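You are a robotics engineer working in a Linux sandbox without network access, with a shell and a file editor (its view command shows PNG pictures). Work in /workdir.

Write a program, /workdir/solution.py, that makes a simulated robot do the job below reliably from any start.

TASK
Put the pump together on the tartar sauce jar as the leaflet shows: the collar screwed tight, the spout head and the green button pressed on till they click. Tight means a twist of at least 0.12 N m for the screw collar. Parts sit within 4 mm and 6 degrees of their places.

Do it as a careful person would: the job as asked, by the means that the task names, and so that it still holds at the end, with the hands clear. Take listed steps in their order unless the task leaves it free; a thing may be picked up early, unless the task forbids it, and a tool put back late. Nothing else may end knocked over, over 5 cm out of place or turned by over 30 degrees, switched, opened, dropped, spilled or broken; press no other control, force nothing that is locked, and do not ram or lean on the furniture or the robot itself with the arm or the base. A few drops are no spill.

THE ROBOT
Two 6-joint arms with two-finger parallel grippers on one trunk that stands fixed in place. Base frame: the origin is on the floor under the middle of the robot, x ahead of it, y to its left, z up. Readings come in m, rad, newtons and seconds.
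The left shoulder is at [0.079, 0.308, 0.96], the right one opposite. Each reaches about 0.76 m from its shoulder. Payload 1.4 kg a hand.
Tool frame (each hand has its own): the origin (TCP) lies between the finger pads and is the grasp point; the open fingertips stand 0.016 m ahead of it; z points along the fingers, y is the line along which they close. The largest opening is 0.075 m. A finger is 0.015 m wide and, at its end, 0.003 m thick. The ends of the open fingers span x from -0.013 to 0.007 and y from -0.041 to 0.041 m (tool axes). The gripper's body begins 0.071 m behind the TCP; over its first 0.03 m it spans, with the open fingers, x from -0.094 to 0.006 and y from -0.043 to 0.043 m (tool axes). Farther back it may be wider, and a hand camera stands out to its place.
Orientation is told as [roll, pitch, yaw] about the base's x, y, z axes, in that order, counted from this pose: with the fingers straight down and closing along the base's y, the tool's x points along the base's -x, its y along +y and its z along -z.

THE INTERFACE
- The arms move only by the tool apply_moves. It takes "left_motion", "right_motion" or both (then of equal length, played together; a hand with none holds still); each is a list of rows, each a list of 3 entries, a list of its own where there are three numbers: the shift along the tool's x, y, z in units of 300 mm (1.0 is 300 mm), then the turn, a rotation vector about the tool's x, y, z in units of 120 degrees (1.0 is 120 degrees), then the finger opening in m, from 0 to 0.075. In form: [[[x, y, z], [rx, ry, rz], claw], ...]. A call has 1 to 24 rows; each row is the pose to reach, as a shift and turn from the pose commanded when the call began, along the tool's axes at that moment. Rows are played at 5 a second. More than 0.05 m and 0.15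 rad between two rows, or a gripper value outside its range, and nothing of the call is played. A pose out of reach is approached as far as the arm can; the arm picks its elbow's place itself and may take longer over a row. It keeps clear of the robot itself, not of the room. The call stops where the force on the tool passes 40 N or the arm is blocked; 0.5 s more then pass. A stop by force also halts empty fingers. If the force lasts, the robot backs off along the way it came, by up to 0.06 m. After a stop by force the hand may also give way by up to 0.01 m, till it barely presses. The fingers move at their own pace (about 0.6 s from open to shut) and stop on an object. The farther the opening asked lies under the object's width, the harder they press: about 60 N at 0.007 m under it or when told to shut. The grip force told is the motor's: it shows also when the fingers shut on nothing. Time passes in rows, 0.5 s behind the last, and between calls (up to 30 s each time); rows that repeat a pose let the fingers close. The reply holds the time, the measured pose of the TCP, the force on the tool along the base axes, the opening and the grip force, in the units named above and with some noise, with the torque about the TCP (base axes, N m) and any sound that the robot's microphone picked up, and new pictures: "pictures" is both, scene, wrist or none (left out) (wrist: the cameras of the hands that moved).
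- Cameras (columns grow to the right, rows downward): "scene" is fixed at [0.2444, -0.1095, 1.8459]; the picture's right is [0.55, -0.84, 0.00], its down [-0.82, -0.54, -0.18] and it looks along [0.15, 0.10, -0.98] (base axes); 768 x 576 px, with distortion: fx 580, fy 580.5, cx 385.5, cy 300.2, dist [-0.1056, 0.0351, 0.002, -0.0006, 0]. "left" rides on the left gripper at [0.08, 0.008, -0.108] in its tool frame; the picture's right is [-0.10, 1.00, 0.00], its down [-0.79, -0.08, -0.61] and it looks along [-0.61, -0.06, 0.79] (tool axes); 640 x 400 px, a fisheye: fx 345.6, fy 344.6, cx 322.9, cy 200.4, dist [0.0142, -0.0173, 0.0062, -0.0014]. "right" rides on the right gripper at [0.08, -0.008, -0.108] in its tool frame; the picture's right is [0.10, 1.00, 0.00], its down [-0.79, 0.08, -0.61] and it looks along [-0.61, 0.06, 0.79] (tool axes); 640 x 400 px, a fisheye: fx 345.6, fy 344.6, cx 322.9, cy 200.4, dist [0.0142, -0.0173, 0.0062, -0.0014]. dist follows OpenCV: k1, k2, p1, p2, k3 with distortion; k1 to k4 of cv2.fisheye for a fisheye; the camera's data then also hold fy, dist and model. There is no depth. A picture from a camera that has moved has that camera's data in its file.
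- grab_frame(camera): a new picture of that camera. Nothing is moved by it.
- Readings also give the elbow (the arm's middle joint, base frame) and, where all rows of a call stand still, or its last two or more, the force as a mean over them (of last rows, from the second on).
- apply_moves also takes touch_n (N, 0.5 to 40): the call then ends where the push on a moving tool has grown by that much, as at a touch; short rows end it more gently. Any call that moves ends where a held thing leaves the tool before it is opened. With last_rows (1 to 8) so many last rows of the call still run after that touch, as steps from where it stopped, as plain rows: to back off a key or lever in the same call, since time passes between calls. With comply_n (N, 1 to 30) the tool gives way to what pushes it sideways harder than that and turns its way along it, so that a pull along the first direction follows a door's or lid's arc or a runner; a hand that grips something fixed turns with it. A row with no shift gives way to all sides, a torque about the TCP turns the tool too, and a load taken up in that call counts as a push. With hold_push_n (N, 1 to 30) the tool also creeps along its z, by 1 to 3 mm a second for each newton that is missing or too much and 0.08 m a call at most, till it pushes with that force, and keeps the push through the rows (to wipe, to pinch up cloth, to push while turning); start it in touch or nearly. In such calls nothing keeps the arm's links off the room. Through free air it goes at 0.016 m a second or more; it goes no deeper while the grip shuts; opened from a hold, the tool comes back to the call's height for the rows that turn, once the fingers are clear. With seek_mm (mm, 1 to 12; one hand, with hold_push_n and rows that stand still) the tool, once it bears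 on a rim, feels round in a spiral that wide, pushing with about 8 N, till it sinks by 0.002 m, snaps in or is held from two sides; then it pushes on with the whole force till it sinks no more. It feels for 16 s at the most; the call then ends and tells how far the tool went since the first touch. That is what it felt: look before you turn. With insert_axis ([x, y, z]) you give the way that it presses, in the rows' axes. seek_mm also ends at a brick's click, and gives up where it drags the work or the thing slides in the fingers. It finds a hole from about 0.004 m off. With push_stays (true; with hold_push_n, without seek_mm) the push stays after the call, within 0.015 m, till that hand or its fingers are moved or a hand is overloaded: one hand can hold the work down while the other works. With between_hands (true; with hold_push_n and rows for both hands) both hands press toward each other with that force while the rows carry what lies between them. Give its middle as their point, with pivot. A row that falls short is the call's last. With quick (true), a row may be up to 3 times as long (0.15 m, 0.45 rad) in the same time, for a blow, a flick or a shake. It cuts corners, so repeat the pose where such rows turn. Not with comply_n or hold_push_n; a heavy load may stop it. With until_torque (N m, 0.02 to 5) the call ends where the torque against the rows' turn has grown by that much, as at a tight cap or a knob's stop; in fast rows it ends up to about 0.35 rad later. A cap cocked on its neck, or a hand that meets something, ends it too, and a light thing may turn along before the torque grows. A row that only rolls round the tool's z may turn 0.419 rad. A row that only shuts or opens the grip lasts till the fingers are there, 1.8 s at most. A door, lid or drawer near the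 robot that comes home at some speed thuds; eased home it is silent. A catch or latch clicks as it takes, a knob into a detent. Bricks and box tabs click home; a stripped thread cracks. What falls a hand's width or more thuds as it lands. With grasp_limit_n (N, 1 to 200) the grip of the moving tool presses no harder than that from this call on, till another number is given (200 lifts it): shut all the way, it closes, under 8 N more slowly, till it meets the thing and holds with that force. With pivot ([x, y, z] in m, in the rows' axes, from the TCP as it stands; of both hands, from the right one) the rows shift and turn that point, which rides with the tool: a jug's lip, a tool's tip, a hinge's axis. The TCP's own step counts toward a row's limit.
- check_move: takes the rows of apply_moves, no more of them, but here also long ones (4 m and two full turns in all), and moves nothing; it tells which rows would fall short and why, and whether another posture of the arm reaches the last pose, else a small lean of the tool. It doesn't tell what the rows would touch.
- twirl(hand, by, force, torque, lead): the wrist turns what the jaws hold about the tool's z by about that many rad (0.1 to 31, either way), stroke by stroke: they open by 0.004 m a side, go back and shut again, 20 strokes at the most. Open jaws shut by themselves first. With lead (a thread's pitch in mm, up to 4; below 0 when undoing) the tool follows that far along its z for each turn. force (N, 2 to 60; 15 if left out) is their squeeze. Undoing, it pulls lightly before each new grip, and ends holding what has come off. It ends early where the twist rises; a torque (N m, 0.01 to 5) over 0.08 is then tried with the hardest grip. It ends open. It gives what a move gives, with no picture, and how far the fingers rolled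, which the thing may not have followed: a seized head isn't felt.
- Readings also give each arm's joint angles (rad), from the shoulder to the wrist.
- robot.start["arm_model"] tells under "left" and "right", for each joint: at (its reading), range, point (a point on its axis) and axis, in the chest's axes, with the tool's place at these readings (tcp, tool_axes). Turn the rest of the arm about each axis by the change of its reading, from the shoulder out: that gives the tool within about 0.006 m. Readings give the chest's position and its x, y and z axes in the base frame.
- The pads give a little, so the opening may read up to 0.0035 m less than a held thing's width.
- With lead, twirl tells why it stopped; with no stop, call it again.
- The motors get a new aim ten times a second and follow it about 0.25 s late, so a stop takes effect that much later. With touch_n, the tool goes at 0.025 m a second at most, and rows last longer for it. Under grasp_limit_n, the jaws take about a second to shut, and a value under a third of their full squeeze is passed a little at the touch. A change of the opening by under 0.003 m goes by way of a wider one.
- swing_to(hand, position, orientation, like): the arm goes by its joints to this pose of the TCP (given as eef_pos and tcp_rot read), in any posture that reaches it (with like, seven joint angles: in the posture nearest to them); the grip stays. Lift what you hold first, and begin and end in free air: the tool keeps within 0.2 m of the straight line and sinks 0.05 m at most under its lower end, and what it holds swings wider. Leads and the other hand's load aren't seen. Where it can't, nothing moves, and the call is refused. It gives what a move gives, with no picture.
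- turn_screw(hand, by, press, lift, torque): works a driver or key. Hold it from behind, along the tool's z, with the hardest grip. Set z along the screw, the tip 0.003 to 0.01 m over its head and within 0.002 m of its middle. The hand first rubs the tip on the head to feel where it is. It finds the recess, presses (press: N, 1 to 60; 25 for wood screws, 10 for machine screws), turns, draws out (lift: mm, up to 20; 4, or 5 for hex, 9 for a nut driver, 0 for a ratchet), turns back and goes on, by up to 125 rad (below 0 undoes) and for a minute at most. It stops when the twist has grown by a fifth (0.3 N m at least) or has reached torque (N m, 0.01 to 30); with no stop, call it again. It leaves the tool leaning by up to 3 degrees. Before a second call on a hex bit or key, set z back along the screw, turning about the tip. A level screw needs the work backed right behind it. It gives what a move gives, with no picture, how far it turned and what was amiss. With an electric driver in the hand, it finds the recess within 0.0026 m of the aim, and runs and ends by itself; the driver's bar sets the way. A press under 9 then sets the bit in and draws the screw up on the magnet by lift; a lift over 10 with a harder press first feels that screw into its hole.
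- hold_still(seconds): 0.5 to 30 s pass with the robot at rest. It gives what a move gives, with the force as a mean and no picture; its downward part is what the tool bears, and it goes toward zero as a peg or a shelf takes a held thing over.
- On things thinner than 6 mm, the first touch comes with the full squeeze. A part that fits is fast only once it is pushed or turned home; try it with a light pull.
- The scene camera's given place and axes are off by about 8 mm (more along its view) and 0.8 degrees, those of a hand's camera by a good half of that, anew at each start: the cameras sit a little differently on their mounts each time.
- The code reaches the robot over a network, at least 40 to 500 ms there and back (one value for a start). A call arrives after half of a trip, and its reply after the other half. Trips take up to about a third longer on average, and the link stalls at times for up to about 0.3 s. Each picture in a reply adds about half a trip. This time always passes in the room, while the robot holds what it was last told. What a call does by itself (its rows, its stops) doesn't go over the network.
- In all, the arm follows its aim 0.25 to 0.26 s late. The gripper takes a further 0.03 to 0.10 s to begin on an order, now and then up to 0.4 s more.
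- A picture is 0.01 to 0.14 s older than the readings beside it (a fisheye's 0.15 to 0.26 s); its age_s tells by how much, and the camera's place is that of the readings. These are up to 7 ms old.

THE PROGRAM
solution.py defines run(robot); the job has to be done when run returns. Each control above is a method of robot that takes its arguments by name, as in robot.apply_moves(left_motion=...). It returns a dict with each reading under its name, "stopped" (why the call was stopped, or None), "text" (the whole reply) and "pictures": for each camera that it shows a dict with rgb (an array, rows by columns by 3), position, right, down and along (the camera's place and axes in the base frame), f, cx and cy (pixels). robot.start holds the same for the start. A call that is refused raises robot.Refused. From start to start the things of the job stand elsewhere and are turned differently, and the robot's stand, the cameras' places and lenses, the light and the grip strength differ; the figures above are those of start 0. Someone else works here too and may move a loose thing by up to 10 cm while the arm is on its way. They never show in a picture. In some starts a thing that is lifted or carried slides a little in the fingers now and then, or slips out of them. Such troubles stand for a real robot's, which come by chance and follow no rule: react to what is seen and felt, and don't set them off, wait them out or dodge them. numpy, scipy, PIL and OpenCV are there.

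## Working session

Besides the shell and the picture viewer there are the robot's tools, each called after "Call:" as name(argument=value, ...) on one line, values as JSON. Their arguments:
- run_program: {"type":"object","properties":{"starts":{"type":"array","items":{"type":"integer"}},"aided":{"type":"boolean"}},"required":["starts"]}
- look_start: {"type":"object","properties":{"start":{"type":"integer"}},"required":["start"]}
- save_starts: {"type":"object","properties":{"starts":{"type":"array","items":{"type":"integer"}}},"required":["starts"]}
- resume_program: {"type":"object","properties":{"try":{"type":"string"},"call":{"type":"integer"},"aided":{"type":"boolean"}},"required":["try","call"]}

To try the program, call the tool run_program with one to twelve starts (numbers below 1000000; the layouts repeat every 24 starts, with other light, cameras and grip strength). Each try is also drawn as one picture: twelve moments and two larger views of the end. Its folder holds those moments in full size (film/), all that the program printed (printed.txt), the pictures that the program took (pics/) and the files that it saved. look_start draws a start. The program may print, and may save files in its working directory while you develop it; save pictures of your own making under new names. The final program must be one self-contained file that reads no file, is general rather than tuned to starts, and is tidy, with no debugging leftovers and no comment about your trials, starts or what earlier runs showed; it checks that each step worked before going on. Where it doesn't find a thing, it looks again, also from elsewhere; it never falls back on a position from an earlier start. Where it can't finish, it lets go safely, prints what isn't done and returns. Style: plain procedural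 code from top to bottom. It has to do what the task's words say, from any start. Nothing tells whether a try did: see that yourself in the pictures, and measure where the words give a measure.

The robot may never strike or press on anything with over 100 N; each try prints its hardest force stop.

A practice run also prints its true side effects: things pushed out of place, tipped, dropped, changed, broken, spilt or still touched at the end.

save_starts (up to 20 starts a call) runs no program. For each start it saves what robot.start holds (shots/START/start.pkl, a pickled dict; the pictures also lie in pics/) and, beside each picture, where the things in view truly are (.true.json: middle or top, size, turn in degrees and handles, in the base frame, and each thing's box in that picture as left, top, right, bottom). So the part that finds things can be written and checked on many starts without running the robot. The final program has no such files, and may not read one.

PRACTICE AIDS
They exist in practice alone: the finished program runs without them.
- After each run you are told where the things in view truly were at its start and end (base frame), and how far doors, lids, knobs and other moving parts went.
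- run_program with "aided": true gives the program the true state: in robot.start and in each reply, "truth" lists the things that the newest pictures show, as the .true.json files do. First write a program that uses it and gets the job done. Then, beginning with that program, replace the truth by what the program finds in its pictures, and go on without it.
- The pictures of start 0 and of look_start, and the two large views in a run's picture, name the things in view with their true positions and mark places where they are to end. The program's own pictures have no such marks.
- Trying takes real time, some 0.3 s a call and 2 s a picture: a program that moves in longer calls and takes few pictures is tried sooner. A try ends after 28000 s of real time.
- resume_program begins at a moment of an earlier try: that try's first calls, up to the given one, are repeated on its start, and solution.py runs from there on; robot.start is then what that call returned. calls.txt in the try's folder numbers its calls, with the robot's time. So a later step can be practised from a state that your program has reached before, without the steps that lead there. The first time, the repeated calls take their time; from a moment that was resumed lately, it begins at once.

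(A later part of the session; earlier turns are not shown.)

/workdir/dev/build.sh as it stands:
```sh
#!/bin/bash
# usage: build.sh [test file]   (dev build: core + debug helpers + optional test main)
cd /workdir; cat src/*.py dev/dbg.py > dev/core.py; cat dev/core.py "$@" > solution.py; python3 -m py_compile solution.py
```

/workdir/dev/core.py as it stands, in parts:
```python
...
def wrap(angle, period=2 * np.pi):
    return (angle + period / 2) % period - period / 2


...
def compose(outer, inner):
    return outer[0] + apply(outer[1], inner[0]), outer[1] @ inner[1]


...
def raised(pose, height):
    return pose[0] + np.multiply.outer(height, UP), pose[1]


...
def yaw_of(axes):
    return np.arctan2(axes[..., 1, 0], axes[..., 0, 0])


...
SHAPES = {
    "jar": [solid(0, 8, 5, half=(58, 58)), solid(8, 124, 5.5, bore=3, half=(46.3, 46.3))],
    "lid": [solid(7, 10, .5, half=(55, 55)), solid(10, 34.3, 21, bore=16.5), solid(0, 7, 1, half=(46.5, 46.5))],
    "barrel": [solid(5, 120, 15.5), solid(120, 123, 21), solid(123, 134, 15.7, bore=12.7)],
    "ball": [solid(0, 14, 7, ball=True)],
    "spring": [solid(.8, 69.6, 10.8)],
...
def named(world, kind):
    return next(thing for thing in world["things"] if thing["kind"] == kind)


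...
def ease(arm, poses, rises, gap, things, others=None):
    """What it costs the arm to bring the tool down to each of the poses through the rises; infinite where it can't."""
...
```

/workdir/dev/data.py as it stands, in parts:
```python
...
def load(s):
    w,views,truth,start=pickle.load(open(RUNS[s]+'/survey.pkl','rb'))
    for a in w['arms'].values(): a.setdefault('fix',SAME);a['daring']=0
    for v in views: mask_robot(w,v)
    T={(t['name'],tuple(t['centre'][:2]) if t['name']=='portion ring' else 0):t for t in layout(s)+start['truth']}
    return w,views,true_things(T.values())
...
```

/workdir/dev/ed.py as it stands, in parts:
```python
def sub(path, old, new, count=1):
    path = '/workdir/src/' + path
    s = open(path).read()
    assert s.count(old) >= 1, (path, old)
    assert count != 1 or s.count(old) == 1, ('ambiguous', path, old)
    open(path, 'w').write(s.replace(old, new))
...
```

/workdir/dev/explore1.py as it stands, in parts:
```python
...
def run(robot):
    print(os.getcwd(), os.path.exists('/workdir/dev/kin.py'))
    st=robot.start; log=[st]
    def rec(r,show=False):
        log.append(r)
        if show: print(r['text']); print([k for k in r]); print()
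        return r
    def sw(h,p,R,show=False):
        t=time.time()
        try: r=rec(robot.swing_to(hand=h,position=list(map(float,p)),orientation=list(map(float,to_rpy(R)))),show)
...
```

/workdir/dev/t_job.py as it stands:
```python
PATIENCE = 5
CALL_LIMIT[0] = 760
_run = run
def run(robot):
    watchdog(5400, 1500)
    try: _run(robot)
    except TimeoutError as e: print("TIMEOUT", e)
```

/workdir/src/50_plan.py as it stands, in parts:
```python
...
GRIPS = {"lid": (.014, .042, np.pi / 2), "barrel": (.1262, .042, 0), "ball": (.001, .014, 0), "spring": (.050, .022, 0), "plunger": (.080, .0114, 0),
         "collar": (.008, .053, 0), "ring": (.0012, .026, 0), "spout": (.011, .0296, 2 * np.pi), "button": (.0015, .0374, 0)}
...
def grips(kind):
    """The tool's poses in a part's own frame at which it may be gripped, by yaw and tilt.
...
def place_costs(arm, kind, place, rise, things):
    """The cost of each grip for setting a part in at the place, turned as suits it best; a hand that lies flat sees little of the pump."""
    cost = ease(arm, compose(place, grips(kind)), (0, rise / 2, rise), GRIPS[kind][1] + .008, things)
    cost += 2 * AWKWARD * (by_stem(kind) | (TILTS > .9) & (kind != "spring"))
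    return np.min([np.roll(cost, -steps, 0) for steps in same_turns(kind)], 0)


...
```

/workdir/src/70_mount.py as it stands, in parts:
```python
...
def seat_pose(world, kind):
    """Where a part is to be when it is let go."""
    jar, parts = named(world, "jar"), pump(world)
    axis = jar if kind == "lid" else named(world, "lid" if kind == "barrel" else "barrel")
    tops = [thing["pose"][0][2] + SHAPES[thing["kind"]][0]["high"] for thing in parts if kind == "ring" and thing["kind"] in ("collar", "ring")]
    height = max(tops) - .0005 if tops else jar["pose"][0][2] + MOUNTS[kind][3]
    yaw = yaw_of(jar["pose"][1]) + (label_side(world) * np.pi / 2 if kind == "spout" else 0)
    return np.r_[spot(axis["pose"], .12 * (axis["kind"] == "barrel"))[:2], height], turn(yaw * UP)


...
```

```bash
cd /workdir; grep -h "^SEAT barrel" runs/030*/notes.txt | cut -c1-120; python3 - <<'E'
import sys; sys.path.insert(0,'/workdir/dev')
from ed import *
sub('70_mount.py','''    tops = [thing["pose"][0][2] + SHAPES[thing["kind"]][0]["high"] for thing in parts if kind == "ring" and thing["kind"] in ("collar", "ring")]
    height = max(tops) - .0005 if tops else jar''','''    tops = [thing["pose"][0][2] + part["high"] for thing in parts if thing["kind"] in ("barrel", "collar", "ring") for part in SHAPES[thing["kind"]]]
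    height = max(tops) - .0005 if kind in ("ball", "ring") else jar''')
sub('50_plan.py','''    cost = ease(arm, compose(place, grips(kind)), (0, rise / 2, rise), GRIPS''','''    lift = .002 + .004 * arm["daring"]
    cost = ease(arm, compose(raised(place, lift), grips(kind)), (0, rise / 2 - lift, rise - lift), GRIPS''')
E
cat dev/t_drop.py | head -50; cat src/30_cam.py src/35_fit.py
```

```text
SEAT barrel 0.3027 [ -0.04  -0.43   0.72 -12.15   3.61   0.02] height 35.2261
SEAT barrel 0.2931 [ 0.21 -0.48 -1.44 -7.38  2.83 -0.01] height 33.4967
SEAT barrel 0.2532 [ 0.27  0.61  1.17 10.9  -0.37 -0.  ] height 35.5642
SEAT barrel 0.2968 [ -0.75  -0.29   0.4  -12.7   -4.85   0.03] height 35.4211
SEAT barrel 0.3237 [-0.06 -0.36 -1.17 -0.57  1.91  0.  ] height 33.8163
SEAT barrel 0.3355 [  0.24   0.93   2.55   9.01 -14.85   0.07] height 37.7186
SEAT barrel 0.2573 [ 0.31 -1.5  -0.61 -9.94  3.55 -0.01] height 33.6853
SEAT barrel 0.3643 [  1.05  -0.69   0.98 -12.68  -6.37   0.04] height 35.5813
SEAT barrel 0.3324 [-0.05 -1.2  -0.47 -7.02  3.23  0.01] height 34.0101
SEAT barrel 0.3219 [  0.23  -0.83   1.1  -10.81  -1.8   -0.01] height 35.6928
SEAT barrel 0.2622 [ 0.29 -0.55  0.81 -7.04 -2.99  0.  ] height 35.2748
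SEAT barrel 0.2693 [ 0.28  0.34  0.97 -0.17  6.07 -0.01] height 35.8073
CALL_LIMIT[0] = 420
def run(robot):
    watchdog(3000, 700)
    robot = Counted(robot); world = new_world(robot)
    rng = np.random.default_rng(int(_os.getcwd().split("start")[-1]))
    keep = ("rgb", "pose", "name", "f", "fy", "cx", "cy", "dist", "model", "arms", "q", "play", "gap", "truth", "ties", "t", "given", "aim")
    cases = []
    try:
        look_over(world)
        kinds = ["spout", "plunger", "barrel", "spring", "collar", "button", "ring", "ball", "lid"]
        for kind in kinds:
            try:
                ts = [t for t in world["things"] if t["kind"] == kind]
                if not ts: continue
                thing = ts[0]
                cost, arm, grip = best_grip(world, kind, pick_costs(world, thing, lying(world, thing)))
                if not cost < 12: continue
                take(world, arm, thing, grip)
                jar = named(world, "jar")
                for _ in range(30):
                    f = rng.uniform(.2, 1)
                    p = thing["pose"][0] * (1 - f) + f * np.array([.45, 0, TABLE + MOUNTS[kind][3] + .06])
                    if norm((p - jar["pose"][0])[:2]) < .12: p[:2] = thing["pose"][0][:2] + rng.normal(size=2) * .04
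                    goal = hold_pose(arm, (p, turn(rng.normal(size=3) * [.12, .12, .3]) @ thing["pose"][1]))
                    q, ok = solve(arm, goal)
                    if ok and norm((p - jar["pose"][0])[:2]) > .11 and room(lying(world), arm_balls(arm, q, WIDE, thing)) > .01: break
                else: q = arm["q"]
                park(world, other_arm(world, arm))
                path = find_way(world, arm, q)[0]
                cut = max(len(path) - 3, 1)
                follow(world, {arm["name"]: path[:cut]})
                arm["held"], arm["opening"] = None, WIDE
                at = thing["pose"][0].copy()
                go_along(world, arm, path[cut:] + path[-1:] * 3)
                forget(world, thing)
                robot.hold_still(seconds=2)
                views = views_of(world, np.r_[at[:2], TABLE + .03])
                truth = robot.hold_still(seconds=.5).get("truth")
                seen = {}
                for v in views:
                    for t in v.get("truth") or []: seen[t["name"], t["centre"][0] if t["name"] == "portion ring" else 0] = t
                for t in truth or []: seen[t["name"], t["centre"][0] if t["name"] == "portion ring" else 0] = t
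                mine = [t for t in seen.values() if KIND.get(t["name"]) == kind]
                cases.append(dict(kind=kind, at=at, views=[{k: v[k] for k in keep if k in v} for v in views], things=[dict(t) for t in world["things"]], truth=mine, all=list(seen.values())))
                missing = find(world, [kind], views)
                print(kind, "from", np.round(at, 3), [(t["centre"], t["foot_top_z"], t["tilt"], t["yaw"]) for t in mine], "MISSING" if missing else np.round(middle_of(world["things"][-1]), 3))
            except world["troubles"] as e:
                print(kind, "trouble", e)
                for arm in world["arms"].values(): arm["held"] = None
                recover_simple(world)
# ---------------------------------------------------------------- cameras and calibration

GRAIN_STEP = 0.0012
WORKTOP = np.array([[.26, .95], [-.66, .66]])


def project(view, points, pose=None):
    """Pixels of points in the base frame, or in the frame that the camera's pose is given in."""
    position, axes = pose or view["pose"]
    local, k = (points - position) @ axes, view["dist"]
    if view["model"] == "fisheye":
        radius = np.hypot(local[..., 0], local[..., 1]) + 1e-12
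        angle = np.arctan2(radius, local[..., 2])
        square = np.minimum(angle * angle, 2.2)
        scale = angle * (1 + square * (k[0] + square * (k[1] + square * (k[2] + square * k[3])))) / radius
        x, y = local[..., 0] * scale, local[..., 1] * scale
    else:
        depth = np.maximum(local[..., 2], 1e-3)
        a, b = local[..., 0] / depth, local[..., 1] / depth
        square = np.minimum(a * a + b * b, 2)
        scale = 1 + square * (k[0] + square * (k[1] + square * k[4]))
        x = a * scale + 2 * k[2] * a * b + k[3] * (square + 2 * a * a)
        y = b * scale + 2 * k[3] * a * b + k[2] * (square + 2 * b * b)
    return np.stack([view["f"] * x + view["cx"], view["fy"] * y + view["cy"]], -1)


def sight_lines(view, pixels):
    """Directions of pixels in the base frame."""
    matrix = np.array([[view["f"], 0, view["cx"]], [0, view["fy"], view["cy"]], [0, 0, 1]])
    undo = cv2.fisheye.undistortPoints if view["model"] == "fisheye" else cv2.undistortPoints
    flat = undo(np.asarray(pixels, float).reshape(-1, 1, 2), matrix, np.array(view["dist"], float)).reshape(-1, 2)
    return unit(np.c_[flat, np.ones(len(flat))]) @ view["pose"][1].T


def on_level(view, pixels, height):
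    lines = sight_lines(view, pixels)
    return view["pose"][0] + lines * ((height - view["pose"][0][2]) / np.minimum(lines[:, 2], -1e-3))[:, None]


def sample(image, pixels):
    """The image's values at pixels, and zero outside of it."""
    flat = np.asarray(pixels, np.float32).reshape(-1, 2)
    padded = np.pad(flat, ((0, 200 - len(flat) % 200), (0, 0))).reshape(-1, 200, 2)
    values = cv2.remap(image, padded, None, cv2.INTER_LINEAR)
    return values.reshape((-1,) + image.shape[2:])[:len(flat)].reshape(np.shape(pixels)[:-1] + image.shape[2:])


def paint_block(mask, view, corners):
    """Fills in where a convex block shows in the picture."""
    shares = np.linspace(0, 1, 5)[:, None, None, None]
    pixels = project(view, (corners[:, None] * shares + corners[None] * (1 - shares)).reshape(-1, 3))
    cv2.fillConvexPoly(mask, cv2.convexHull(np.round(np.clip(pixels, -3000, 3000)).astype(np.int32)), 1)


def fit_fingers(arm, views):
    """Finds where the camera truly sits on the hand from the outline of the open fingers."""
    image = np.log(np.median([view["rgb"].mean(-1) for view in views], axis=0) + 15)
    points, along = [], []
    for side in (-1, 1):
        outline = (FINGER_OUTLINE + [0, views[0]["gap"] / 2, 0]) * [1, side, 1]
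        for first, second, count in zip(outline, outline[1:], (10, 4, 2, 8, 8)):
            points += list(np.linspace(first, second, count + 2)[1:-1])
            along += [(second - first) * side] * count
    points, along, spread = np.array(points), np.array(along), np.array([.004] * 3 + [.005] * 3)
    change = np.zeros(6)
    for reach in (30, 20, 12, 6, 3, 2, 2):
        pose = nudge(arm["camera"], change)
        pixels = project(views[0], points, pose)
        normals = unit(project(views[0], points + along * .01, pose) - pixels)[:, ::-1] * [1, -1]
        offsets = np.arange(-reach - 1, reach + 1.01, .25)
        across = pixels[:, None] + offsets[:, None] * normals[:, None]
        values = map_coordinates(image, [across[..., 1], across[..., 0]], order=1, mode="nearest")
        rise, offsets = values[:, 6:] - values[:, :-6], offsets[3:-3]
        peak = np.maximum(rise - rise.max(1, keepdims=True) / 2, 0) * (np.abs(offsets - offsets[rise.argmax(1), None]) < 2)
        found = (peak * offsets).sum(1) / (peak.sum(1) + 1e-9)
        slopes = np.array([((project(views[0], points, nudge(pose, 1e-4 * e)) - pixels) * normals).sum(1) for e in np.eye(6)]).T / 1e-4
        step = np.zeros(6)
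        for _ in range(6):
            weights = (rise.max(1) > .2) / (.1 + (found - slopes @ step) ** 2 / max(reach / 2, 1))
            step = np.linalg.solve(slopes.T * weights @ slopes + np.diag(spread ** -2), slopes.T * weights @ found - change / spread ** 2)
        change += step
    note("fingers", arm["name"], change * 1e3, "px", np.median(np.abs(found)))  #DBG
    arm["camera"] = nudge(arm["camera"], change)


def new_view(world, name, picture):
    view = dict(picture, name=name)
    if name == "scene":
        axes = np.array([picture["right"], picture["down"], picture["along"]]).T
        view["pose"] = view["given"] = np.array(picture["position"]), turn(turn_vector(axes))
    else:
        arm = world["arms"][name]
        view.update(q=arm["q"], play=arm["play"], gap=arm["gap"])
    view["arms"] = {key: (arm["q"], arm["gap"]) for key, arm in world["arms"].items()}
    view["aim"] = world["arms"].get(name, {}).get("aim")  #DBG
    view["t"] = world["reply"]["t"]  #DBG
    return view


def expected_pose(world, view):
    if view["name"] == "scene":
        return view["given"]
    arm = world["arms"][view["name"]]
    return compose(true_pose(arm, view["q"], view["play"]), arm["camera"])


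def mask_robot(world, view):
    """Notes what the robot itself hides in the view: its hands as solids, and as masks the pixels that are "clear"
    of its other parts and "free" of all of it."""
    masks = np.zeros((2,) + view["rgb"].shape[:2], np.uint8)
    view["solids"] = []
    for name, (q, gap) in view["arms"].items():
        arm = world["arms"][name]
        if name == view["name"]:
            pose, blocks = compose(view["pose"], invert(arm["camera"])), []
        else:
            pose = true_pose(arm, q)
            stalk = np.vstack([CUBE * .008 + [-.01, 0, -.13], CUBE * .016 + arm["camera"][0] + [.008, 0, -.008]])
            joints = [*chain(arm, q)[2][1:4], pose[0] + pose[1] @ [-.044, 0, -.2]]
            blocks = [pose[0] + stalk @ pose[1].T] + [np.vstack([first + CUBE * .045, second + CUBE * .045]) for first, second in zip(joints, joints[1:])]
        solids = hand_solids(pose, gap)[:-1 if name == view["name"] else None]
        view["solids"] += solids
        for mask, parts in zip(masks, (blocks, [position + part["corners"] @ axes.T for part, (position, axes) in solids])):
            for corners in parts:
                if name == view["name"] or (((corners - view["pose"][0]) @ view["pose"][1])[:, 2] > .01).all():
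                    paint_block(mask, view, corners)
    view["clear"], view["free"] = (1 - cv2.dilate(mask, np.ones((5, 5), np.uint8)) for mask in (masks[0], masks.max(0)))


def find_grain(view):
    """Marks in the wood's grain, taken from the picture as if seen from straight above."""
    view["marks"], view["looks"], sight = np.zeros((0, 3)), np.zeros((0, 128), np.float32), 2.6 * (view["pose"][0][2] - TABLE)
    xs, ys = (np.arange(max(low, eye - sight), min(high, eye + sight), GRAIN_STEP) for (low, high), eye in zip(WORKTOP, view["pose"][0]))
    if min(len(xs), len(ys)) < 30:
        return
    grid = np.stack(np.broadcast_arrays(xs[:, None], ys[None], TABLE), -1).astype(np.float32)
    pixels = project(view, grid, tuple(part.astype(np.float32) for part in view["pose"])).astype(np.float32)
    blur = GRAIN_STEP * view["f"] / (view["pose"][0][2] - TABLE) / 4
    colours = cv2.remap(cv2.GaussianBlur(view["rgb"].astype(np.float32), (0, 0), blur), pixels, None, cv2.INTER_LINEAR)
    wood = (colours[..., 0] - colours[..., 2] > .15 * colours[..., 0]) & (colours[..., 0] > 50) & (colours[..., 0] < 254)
    wood &= cv2.remap(view["free"], pixels, None, cv2.INTER_NEAREST) > 0
    wood &= norm(grid[..., :2] - view["pose"][0][:2]) < sight
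    wood = cv2.erode(wood.astype(np.uint8), np.ones((7, 7), np.uint8))
    left, top, width, height = cv2.boundingRect(wood)
    if min(width, height) < 30:
        return
    wood, grey = wood[top:top + height, left:left + width], np.log(colours[top:top + height, left:left + width].sum(-1) + 10)
    mean = cv2.blur(grey * wood, (31, 31)) / (cv2.blur(wood.astype(np.float32), (31, 31)) + 1e-6)
    grain = np.clip(128 + (grey - mean) * wood * 1500, 0, 255).astype(np.uint8)
    sift = cv2.SIFT_create(1200, contrastThreshold=0.02, enable_precise_upscale=True)
    marks = {mark.pt: mark for mark in sift.detect(grain, cv2.erode(wood, np.ones((7, 7), np.uint8)))}
    for mark in marks.values():
        mark.angle = 0
    if len(marks) > 10:
        marks, looks = sift.compute(grain, list(marks.values()))
        places = np.array([[xs[top] + m.pt[1] * GRAIN_STEP, ys[left] + m.pt[0] * GRAIN_STEP, TABLE] for m in marks])
        view["marks"], view["looks"] = unit(places - view["pose"][0]) @ view["pose"][1], unit(looks).astype(np.float32)


def ground(view, which=slice(None)):
    """Where the view's marks lie on the table, how that follows the camera's pose, and how surely."""
    position, axes = view["pose"]
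    lines = view["marks"][which] @ axes.T
    reach = lines * ((TABLE - position[2]) / lines[:, 2])[:, None]
    flatten = (np.eye(3) - lines[:, :, None] / lines[:, 2, None, None] * UP)[:, :2]
    slopes = np.concatenate([flatten, flatten @ back(np.cross(np.eye(3), reach[:, None]))], -1)
    return (position + reach)[:, :2], slopes, np.maximum(norm(reach) / view["f"] / np.sqrt(-lines[:, 2]), GRAIN_STEP) * .7


def match_grain(view, places, looks, reach):
    """Indices of the view's marks and of the given ones that are the same spots of the table."""
    own, none = ground(view)[0], np.zeros(0, int)
    if min(len(own), len(places)) < 12:
        return none, none
    near = (np.abs(own[:, :1] - places[:, 0]) < reach) & (np.abs(own[:, 1:] - places[:, 1]) < reach)
    alike = np.where(near, view["looks"] @ looks.T, 0)
    best = alike.argmax(1)
    first = np.flatnonzero((alike.max(1) > .86) & (alike.argmax(0)[best] == np.arange(len(own))))
    if len(first) < 12:
        return none, none
    fits = cv2.findHomography(own[first] * 1000, places[best[first]] * 1000, cv2.RANSAC, 1.5)[1]
    if fits is None or fits.sum() < max(12, .15 * len(first)):
        return none, none
    first = first[fits[:, 0] > 0]
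    return first, best[first]


def error_slopes(arm, view):
    """How the camera's pose follows each of the arm's errors."""
    (position, axes), jacobian, _ = chain(arm, view["q"])
    seat = np.kron(np.eye(2), axes)
    slopes = np.hstack([seat, jacobian, jacobian * weight_arms(arm, view["q"]), -jacobian * view["play"], np.eye(6)[:, :3]])
    slopes[:3] += np.cross(slopes[3:].T, axes @ arm["camera"][0]).T
    return slopes


def register(world, views, reach):
    """Places the views by the table's grain, and refines the errors of the arms with them."""
    for view in views:
        view["pose"] = expected_pose(world, view)
        mask_robot(world, view)
        find_grain(view)
    ties = []
    for i, view in enumerate(views):
        ties.append((i, None, *match_grain(view, world["marks"], world["looks"], reach * (4 if view["name"] == "scene" else 1))))
        if not len(world["marks"]):
            ties += [(i, k, *match_grain(view, ground(views[k])[0], views[k]["looks"], reach)) for k in range(i)]
    ties = [tie for tie in ties if len(tie[2])]
    arms, size, first = list(world["arms"].values()), len(ERROR_GUESS), 6 * len(views)
    known = np.concatenate([arm["errors"] for arm in arms])
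    for slack in (20, 10, 5, 2, 1, 1, 1)[0 if reach > .02 else 2:]:
        matrix, pull = np.zeros((first + 2 * size,) * 2), np.zeros(first + 2 * size)

        def add(columns, slopes, misses, weights):
            matrix[np.ix_(columns, columns)] += slopes.T * weights @ slopes
            pull[columns] += slopes.T * weights @ misses

        for i, k, own, other in ties:
            places, slopes, spread = ground(views[i], own)
            columns = np.arange(6) + 6 * i
            if k is None:
                misses = world["marks"][other] - places
            else:
                other_places, other_slopes, other_spread = ground(views[k], other)
                misses, spread = other_places - places, np.hypot(spread, other_spread)
                slopes, columns = np.concatenate([slopes, -other_slopes], -1), np.r_[columns, np.arange(6) + 6 * k]
            weights = min(1, 60 / len(own)) / (spread ** 2 + (norm(misses) / slack) ** 2)
            add(columns, slopes.reshape(-1, len(columns)), misses.ravel(), np.repeat(weights, 2))
        for i, view in enumerate(views):
            misses, columns = pose_error(expected_pose(world, view), view["pose"]), np.arange(6) + 6 * i
            if view["name"] == "scene":
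                add(columns, np.eye(6), misses, np.array([.012] * 3 + [.012] * 3) ** -2)
                continue
            index = list(world["arms"]).index(view["name"])
            add(np.r_[columns, first + index * size + np.arange(size)], np.hstack([np.eye(6), -error_slopes(arms[index], view)]),
                misses, np.array([.0005] * 3 + [.002] * 3) ** -2)
        matrix[first:, first:] += world["sureness"]
        pull[first:] += world["sureness"] @ (known - np.concatenate([arm["errors"] for arm in arms]))
        step = np.linalg.solve(matrix, pull)
        for i, view in enumerate(views):
            view["pose"] = nudge(view["pose"], step[6 * i:6 * i + 6])
        for index, arm in enumerate(arms):
            arm["errors"] = arm["errors"] + step[first + index * size:first + (index + 1) * size]
    world["sureness"] = np.linalg.inv(np.linalg.inv(matrix)[first:, first:])
    for i, view in enumerate(views):
        view["ties"] = sum(len(tie[2]) for tie in ties if i in tie[:2])
        mask_robot(world, view)
    if not len(world["marks"]) and ties:
        places = np.vstack([(ground(views[i], own)[0] + ground(views[k], other)[0]) / 2 for i, k, own, other in ties])
        looks = np.vstack([views[i]["looks"][own] + views[k]["looks"][other] for i, k, own, other in ties])
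        kept = np.unique(np.round(places / .003), axis=0, return_index=True)[1]
        world["marks"], world["looks"] = places[kept], unit(looks[kept]).astype(np.float32)


# Poses for the first look round, for the left arm: the TCP, yaw, tilt, sideways lean, opening.
LOOKOUTS = [(.30, .42, 1.00, .10, .05, .00, WIDE), (.45, .44, .97, -.15, .10, .20, 0), (.50, .40, .945, -.50, .60, .00, 0),
            (.27, .33, .95, .35, -.30, -.10, 0), (.36, .40, .96, -.70, .15, -.20, WIDE), (.52, .30, .96, .10, .25, .00, WIDE),
            (.31, .15, .95, -.60, -.12, .15, 0), (.40, -.04, .945, -.50, .50, .00, 0), (.45, .15, .97, -1.0, .10, -.15, 0),
            (.54, .15, .99, -.45, .45, .10, 0)]


def look_round(world):
    """Takes both cameras over the table and calibrates the arms by what they see."""
    views, count = [], len(LOOKOUTS)
    for step in range(count):
        paths = {}
        for name, arm in world["arms"].items():
            x, y, z, yaw, tilt, lean, arm["opening"] = LOOKOUTS[step if arm["side"] > 0 else count - 1 - step]
            axes = turn([lean * arm["side"], 0, 0]) @ tool_axes(yaw * arm["side"], tilt)
            q = solve(arm, (np.array([x, y * arm["side"], z]), axes))[0]
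            paths[name] = joint_line(arm, arm["q"], q) + [q] * 2
        pictures = follow(world, paths, pictures="wrist")["pictures"]
        views += [new_view(world, name, pictures[name]) for name in paths]
    for name, arm in world["arms"].items():
        fit_fingers(arm, [view for view in views if view["name"] == name and view["gap"] > WIDE - .001])
    register(world, views, .08)
    return views


def new_world(robot):
    world = dict(robot=robot, things=[], arms={name: new_arm(robot.start, name) for name in ("left", "right")},
                 sureness=np.diag(np.tile(ERROR_SPREAD, 2) ** -2), marks=np.zeros((0, 2)), looks=np.zeros((0, 128), np.float32))
    world.update({"elbow room": 0.0, "tried": [], "flaws": [], "troubles": (Setback, robot.Refused, ValueError, StopIteration, cv2.error)})
    take_readings(world, robot.start)
    return world


# ---------------------------------------------------------------- fitting shapes to pictures

def freedom(*spreads, axes=np.eye(3), about=np.zeros(3)):
    """Shifts along and turns about the axes, the turns round a point that far from the thing's origin."""
    columns = np.kron(np.eye(2), axes) * spreads
    columns[:3] += np.cross(about, columns[3:].T).T
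    return columns


def in_sight(view, points, blockers):
    """The pixels of points, and which of them show in the picture."""
    pixels, size = project(view, points), view["rgb"].shape[1::-1]
    inside = (pixels > 3).all(1) & (pixels < np.subtract(size, 4)).all(1) & ((points - view["pose"][0]) @ view["pose"][1][:, 2] > 0)
    inside[inside] = sample(view["clear"], pixels[inside]) > 0
    inside[inside] = ~hidden(view["pose"][0], points[inside], blockers)
    return pixels, inside


def coil_picture(view, thing):
    """The picture with the gaps between a spring's coils filled in."""
    pitch = .007 * view["f"] / norm(thing["pose"][0] - view["pose"][0])
    key = "coils", int(pitch / 2) * 2 + 3
    if key not in view:
        grey = cv2.GaussianBlur(np.log(view["rgb"].astype(np.float32) + 20), (0, 0), .6)
        disc = cv2.getStructuringElement(cv2.MORPH_ELLIPSE, (5, 5))
        wires = np.maximum(cv2.morphologyEx(grey, cv2.MORPH_BLACKHAT, disc), cv2.morphologyEx(grey, cv2.MORPH_TOPHAT, disc)).max(-1)
        disc = cv2.getStructuringElement(cv2.MORPH_ELLIPSE, (key[1], key[1]))
        filled = cv2.GaussianBlur(cv2.dilate(cv2.morphologyEx(np.clip(wires, .05, .25), cv2.MORPH_CLOSE, disc), np.ones((3, 3))), (0, 0), 1)
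        view[key] = np.dstack([(filled * 800).astype(np.uint8)] * 3)
    return view[key]


def trace(view, thing, others, reach):
    """Looks for edges across those of a thing, as far as reach. Gives the places and the strengths of the best
    few at each point, in pixels, and how the thing's edges and the camera move them."""
    eye = view["pose"][0]
    points, along = edges(thing, eye)
    pixels, shown = in_sight(view, points, placed(thing_solids([thing] + others) + view["solids"]))
    points, along, pixels = points[shown], along[shown], pixels[shown]
    moves = (project(view, points + np.eye(3)[:, None] * 1e-4) - pixels) / 1e-4
    tangents = unit(np.einsum("kij,ik->ij", moves, along))
    normals = tangents[:, ::-1] * [1, -1]
    scale = view["f"] / norm(thing["pose"][0] + thing["pose"][1] @ SHAPES[thing["kind"]][0]["middle"] - eye)
    count = int(2 * min(reach * scale + 4, 40))
    offsets = np.arange(-count, count + 1) / 2
    across = pixels[:, None, None] + offsets[:, None, None] * normals[:, None, None] + np.array([-1.5, 0, 1.5])[:, None] * tangents[:, None, None]
    image = coil_picture(view, thing) if thing["kind"] == "spring" else view["rgb"]
    values = np.log(sample(image, np.clip(across, 0, np.subtract(image.shape[1::-1], 1))).astype(np.float32) + 20)
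    level = values.mean(2)
    rise = np.maximum(norm(level[:, 4:] - level[:, :-4]) - .4 * norm(values[:, 2:-2, 2] - values[:, 2:-2, 0]), 0)
    before, here, after = rise[:, :-2], rise[:, 1:-1], rise[:, 2:]
    peaks = np.where((here > before) & (here >= after), here, 0)
    best = np.argsort(-peaks / (1 + (offsets[3:-3] / count) ** 2), 1)[:, :2 + count // 7]
    before, here, after, peaks = (np.take_along_axis(a, best, 1) for a in (before, here, after, peaks))
    places = offsets[3:-3][best] + np.clip(.25 * (after - before) / np.maximum(2 * here - before - after, 1e-6), -.25, .25)
    shifts = np.einsum("kij,ij->ik", moves, normals)
    return dict(places=places, strengths=peaks ** 2 / (peaks ** 2 + .02), scale=np.full(len(points), scale), span=np.full(len(points), count - 2.0),
                sharpness=np.full(len(points), 1.8 if thing["kind"] == "spring" else .9),
                slopes=np.hstack([shifts, np.cross(points - thing["pose"][0], shifts)]),
                camera_slopes=-np.hstack([shifts, np.cross(points - eye, shifts)]), pixels=pixels)


def agreement(found, shifts, blur):
    """How well each found edge agrees with the thing's edges, shifted by so many pixels."""
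    width = np.hypot(found["scale"] * blur, found["sharpness"])[:, None]
    return found["strengths"] * np.exp(-.5 * ((found["places"] - shifts[..., None]) / width) ** 2), width[:, 0]


def fit(things, freedoms, views, others, search=0.0, slack=None):
    """Moves the things till their edges lie on those in the views.

    Each thing's freedom has for its columns the shifts and turns that it may well have; slack has the same for each view.
    With search it first tries places as far off as that. Each thing's "score" then tells how well it fits, from 0 to 1.
    """
    bodies, freedoms = things + (views if slack else []), freedoms + (slack or [])
    ends = np.cumsum([0] + [freedom.shape[1] for freedom in freedoms])
    moved, picker = np.zeros(ends[-1]), np.random.default_rng(0)
    for reach, blurs in ([(search, (.002, .0015))] if search else []) + [(.003, (.001, .0007, .0004)), (.001, (.0004, .0002, 0))]:
        traces = []
        for i, thing in enumerate(things):
            for k, view in enumerate(views):
                found = trace(view, thing, others + things[:i] + things[i + 1:], reach)
                found["rows"], found["owner"] = np.zeros((len(found["scale"]), ends[-1])), np.full(len(found["scale"]), i)
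                found["rows"][:, ends[i]:ends[i + 1]] = found["slopes"] @ freedoms[i]
                if slack:
                    j = len(things) + k
                    found["rows"][:, ends[j]:ends[j + 1]] = found["camera_slopes"] @ freedoms[j]
                for key in ("places", "strengths"):
                    found[key] = np.pad(found[key], ((0, 0), (0, 13 - found[key].shape[1])))
                traces.append(found)
        found = {key: np.concatenate([part[key] for part in traces]) for key in traces[0]}
        used = max(np.count_nonzero(found["strengths"].any(0)), 1)
        found.update(places=found["places"][:, :used], strengths=found["strengths"][:, :used])
        step, rows = np.zeros(ends[-1]), found["rows"]
        for i in [i for i in [*range(len(things), len(bodies)), *range(len(things))] if reach == search and freedoms[i].any()]:
            own = np.flatnonzero(rows[:, ends[i]:ends[i + 1]].any(1))
            own = {key: value[own[::len(own) // 250 + 1]] for key, value in found.items()}
            for width, blur in ((1.0, search / 5), (.4, search / 8), (.15, search / 12)):
                tries = np.tile(step, (300, 1))
                tries[1:, ends[i]:ends[i + 1]] += picker.normal(size=(299, ends[i + 1] - ends[i])) * width
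                step = tries[np.argmax(agreement(own, tries @ own["rows"].T, blur)[0].max(-1).sum(-1) - .5 * (tries ** 2).sum(1))]
        for blur in np.repeat(blurs, 3):
            shares, width = agreement(found, rows @ step, blur)
            shares = shares ** 2 / (shares.sum(1, keepdims=True) + .1)
            weights = shares.sum(1) / width ** 2
            matrix = rows.T * weights @ rows + np.eye(ends[-1])
            step = np.linalg.solve(matrix, rows.T @ ((shares * found["places"]).sum(1) / width ** 2) - moved)
        moved += step
        for i, body in enumerate(bodies):
            body["pose"] = nudge(body["pose"], freedoms[i] @ step[ends[i]:ends[i + 1]])
    hits = agreement(found, rows @ step, .0002)[0].max(1) - np.minimum(found["strengths"].sum(1) / found["span"], .5)
    doubt = np.linalg.inv(matrix)
    for i, thing in enumerate(things):
        own, block = found["owner"] == i, slice(ends[i], ends[i + 1])
        thing.update(score=hits[own].sum() / (own.sum() + 10), seen=own.sum(), doubt=freedoms[i] @ doubt[block, block] @ freedoms[i].T)
```

```bash
cd /workdir/dev; ./build.sh dev/t_job.py; cat > y1.py <<'E'
from mc import *
import re,ast
for s in range(60,72):
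    fs=glob.glob(f'/workdir/runs/030_start{s}/cp*the_spout_in.pkl')
    if not fs: continue
    w=pickle.load(open(fs[0],'rb'));N=open(f'/workdir/runs/030_start{s}/notes.txt').read()
    T={}
    for l in N.split('\n'):
        if l.startswith('   truth'):
            for t in ast.literal_eval(l[9:]): T.setdefault(t[0],[]).append(t[4])
    Y={k:np.degrees(yaw_of(named(w,k)['pose'][1])) for k in ('jar','lid','spout')}
    print(s,{k:(round(float(wrap(Y[k]-T[k][-1],90)),1)) for k in Y},'true lid-jar',round(wrap(T['lid'][-1]-T['jar'][-1],90),1),'spout-jar',[round(wrap(y-T['jar'][-1],90),1) for y in T['spout'][-9:]])
E
timeout 100 python3 y1.py; awk '/spout_taken/,/CHECKPOINT setting_the_spout/' ../runs/030_start67/notes.txt | grep -v "nudge\|truth" | cut -c1-210
```

```text
60 {'jar': -0.9, 'lid': -0.6, 'spout': -1.0} true lid-jar -1.0 spout-jar [42.0, 1.0, 0.0, 0.0, 0.0, 0.0, 0.0, 0.0, 0.0]
61 {'jar': -1.0, 'lid': -0.6, 'spout': 0.4} true lid-jar -2.0 spout-jar [-1.0, -1.0, -1.0, -1.0, -1.0, -1.0, -1.0, -1.0, -1.0]
62 {'jar': -0.8, 'lid': -1.9, 'spout': -1.2} true lid-jar 0.0 spout-jar [-4.0, -2.0, 0.0, 0.0, 0.0, 0.0, 0.0]
63 {'jar': -0.2, 'lid': 0.3, 'spout': 0.4} true lid-jar -2.0 spout-jar [-32.0, 0.0, -1.0, 0.0, 0.0, 0.0, 0.0, 0.0]
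64 {'jar': 0.5, 'lid': 0.6, 'spout': 0.6} true lid-jar -2.0 spout-jar [37.0, -17.0, -17.0, 1.0, 0.0, 0.0, 0.0, 0.0, 0.0]
66 {'jar': -0.3, 'lid': 0.1, 'spout': -0.1} true lid-jar 0.0 spout-jar [34.0, -1.0, -2.0, -2.0, -1.0, -2.0, -2.0, -2.0, -2.0]
67 {'jar': 0.8, 'lid': 1.1, 'spout': 5.2} true lid-jar -1.0 spout-jar [31.0, 34.0, -8.0, -6.0, -6.0, -6.0, -6.0, -6.0, -6.0]
69 {'jar': 0.3, 'lid': 0.3, 'spout': 0.4} true lid-jar -1.0 spout-jar [0.0, 0.0, 0.0, 0.0, 0.0, 0.0, 0.0, 0.0, 0.0]
70 {'jar': -0.1, 'lid': -0.1, 'spout': -0.4} true lid-jar -2.0 spout-jar [-15.0, -15.0, 2.0, 1.0, 1.0, 1.0, 1.0, 1.0, 1.0]
71 {'jar': -1.7, 'lid': -1.6, 'spout': -0.8} true lid-jar -1.0 spout-jar [30.0, 35.0, -1.0, -1.0, -1.0, -1.0, -1.0, -1.0, -2.0]
CHECKPOINT spout_taken call 369 t 785.9 cpu 146.7051
travel left 5 spare 0.0009 ends [35.   22.49] rows 18
watch right 1.4 0.2 0.28 2.8274
travel right 0 spare 0.01 ends [35. 35.] rows 20
  look left 78 ties 56 [-0.32 -0.13  0.26  1.32 -2.25 -1.85] t 796.4
  look right 79 ties 0 [-0.03  0.01 -0.   -0.   -0.02 -0.04] t 796.4
measure spout 0.29/166 [ -2.62   0.19   1.96   0.19  13.87 -18.81] jar 0.00/0 [0. 0. 0. 0. 0. 0.] lid 0.33/36 [ 0.12 -0.18  0.02  0.16  0.25 -1.72] ring 0.35/35 [ 0.07  0.07 -0.01  0.33 -5.58 -0.01] ring 0.45/6
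line up spout 0 [  7.29   0.45 -19.1    2.72 -27.61  20.86] height 24.6844
  settled 7 [-1.15  0.51 -1.88  5.27 15.16  3.17]
  look left 80 ties 60 [ 0.3   0.02  0.12 -0.53 -0.87  1.51] t 807.7
  look right 81 ties 0 [ 0.02 -0.01  0.    0.    0.01  0.03] t 807.7
measure spout 0.26/166 [-0.06  0.48  0.04  1.46  1.29  0.85] jar 0.00/0 [0. 0. 0. 0. 0. 0.] lid 0.33/32 [-0.01 -0.01 -0.    0.01  0.02 -0.07] ring 0.36/40 [ 0.   -0.03  0.    0.33 -0.88  0.  ] ring 0.43/72 [ 0.
line up spout 1 [-0.99 -0.47 -2.08  3.84 14.04  2.26] height 7.6596
  settled 4 [ 0.18 -0.53 -1.42  8.27  7.24  0.85]
  look left 82 ties 46 [-0.22 -0.37 -0.01 -1.3   0.44 -3.8 ] t 813.5
  look right 83 ties 0 [-0.02  0.01 -0.   -0.   -0.01 -0.03] t 813.5
measure spout 0.29/162 [ 0.41 -0.63 -0.28  4.18 -5.33 -5.66] jar 0.00/0 [0. 0. 0. 0. 0. 0.] lid 0.31/34 [-0.03 -0.01  0.    0.01  0.02 -0.09] ring 0.40/42 [ 0.01  0.02  0.04 -0.76 -0.38 -0.  ] ring 0.44/72 [0.0
line up spout 2 [-0.19  0.25 -1.2   4.1  12.51  6.55] height 6.7839
dipped spout [ 0.85 -1.25 -5.95  2.7  -1.09 -6.62] F [-3.5  1.4  1. ]
travel right 0 spare 0.01 ends [35. 35.] rows 20
  press 5 [ 0.09  0.75 -0.13  0.79  1.7   0.28] F [-1.9 -0.3  4.3] [-0.02, -0.01, 0.0] 0.0286
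  press 9 [-2.12  0.35 -4.5   8.32 12.39 -3.64] F [0.3 0.5 7.5] [0.01, -0.01, -0.01] 0.0286
HEARD 825.9 ['heard: snap']
  press 14 [ -1.69   1.26 -10.9   10.55  17.02  -0.33] F [ 0.2  0.2 11.4] [0.05, -0.08, 0.01] 0.0286
  unloaded [ 0.21  1.35 -8.98  4.76  7.09  3.6 ] F [0.3 0.6 2.5] height 214.1034
watch right 1.2 0.2 0.28 2.7365
travel right 0 spare 0.01 ends [35. 35.] rows 20
  look left 84 ties 65 [ 0.46  0.17 -0.3   1.72 -3.19  5.46] t 837.0
  look right 85 ties 0 [ 0.01 -0.01 -0.    0.01 -0.01  0.04] t 837.0
measure spout 0.31/228 [  0.8   -1.35   0.37   7.99  11.55 -27.98] jar 0.00/0 [0. 0. 0. 0. 0. 0.] lid 0.43/37 [-0.38 -0.    0.04 -0.05  0.04  1.51] ring 0.24/24 [ 0.21 -0.17 -1.11  6.56 -3.15  0.01] ring 0.32/3
SEAT spout 0.3093 [  0.8   -1.35   0.37   7.99  11.55 -27.98] height 215.4505
CHECKPOINT setting_the_spout_in call 398 t 837.0 cpu 152.982
```

```bash
cd /workdir; grep -B16 "CHECKPOINT spout_taken" runs/030_start67/notes.txt | grep -v "nudge\|look\|travel" | cut -c1-170; grep -h "^grip spout" runs/030_start*/notes.txt; grep -A8 "CHECKPOINT spout_taken" runs/030_start67/notes.txt | grep truth | grep -o "('spout'[^)]*)"; grep "^find spout " runs/030_start67/notes.txt | sed 's/np.float[0-9]*//g' | cut -c1-250
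```

```text
   truth [('spout', [0.51, -0.201, 0.801], [0.779, 0.823], 2, 109.0)]
  settled 1 [-0.23  3.04 -0.08  4.99  4.36  0.37]
set down spout [  2.86  -2.13   1.4   -0.82 -17.04   3.59] [-3.4 -1.   3.5]
grip spout [2.15  inf] [180.  42.]
FETCH spout 2.1482 left shift inf
sight spout left score 0.2198 100 moved [1.69 0.29 0.03 0.6  0.44 7.34] view [ 1.21  1.53 -0.84  3.36 -2.97 -0.47] [('spout board', 0.43, 79), ('button', 0.45, 39)]
   truth [('spout', [0.516, -0.197, 0.766], [0.744, 0.789], 3, 112.0)]
  settled 2 [ 0.17 -0.26 -1.87  1.91  4.42 -2.67]
reached spout [-0.21  0.27  2.84 -1.91 -4.42  2.67] F [-0.8  0.3  1.9]
gripped spout 0.0285 [-0.21  0.5   1.04 -1.61 -4.92  8.48] F [-0.6  0.1  1.1]
CHECKPOINT spout_taken call 369 t 785.9 cpu 146.7051
grip spout [ inf 3.13] [15. 36.]
grip spout [ inf 1.66] [ 0. 30.]
grip spout [ inf 2.46] [30. 23.]
grip spout [4.13 5.03] [165.  23.]
grip spout [inf inf] [  0. -60.]
grip spout [ inf 1.07] [0. 0.]
grip spout [ inf 2.47] [180.  36.]
grip spout [ inf 3.71] [180. -30.]
grip spout [inf inf] [  0. -60.]
grip spout [ inf 3.62] [330.  42.]
grip spout [2.15  inf] [180.  42.]
grip spout [ inf 3.27] [165.  30.]
grip spout [inf inf] [  0. -60.]
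grip spout [inf 1.1] [0. 0.]
grip spout [ inf 2.43] [180.  36.]
grip spout [ inf 1.67] [180.  30.]
grip spout [ inf 3.12] [180.  30.]
('spout', [0.484, 0.075, 1.011], [0.989, 1.033], 3, 160.0)
find spout board [((0.62), (0.4), 0), ((0.46), (0.12), 0), ((0.46), (0.11), 0), ((0.62), (0.23), 0), ((0.46), (0.13), 0), ((0.46), (0.11), 0)] [ 505.48 -169.98  739.88]
find spout board [((0.62), (0.4), 0), ((0.56), (0.26), 0), ((0.46), (0.12), 0), ((0.46), (0.11), 0), ((0.62), (0.23), 0), ((0.56), (0.28), 0), ((0.46), (0.13), 0), ((0.46), (0.11), 0)] [ 505.48 -169.98  739.88]
find spout [((0.57), (0.45), 0)] [ 680.62 -226.09  740.97]
```

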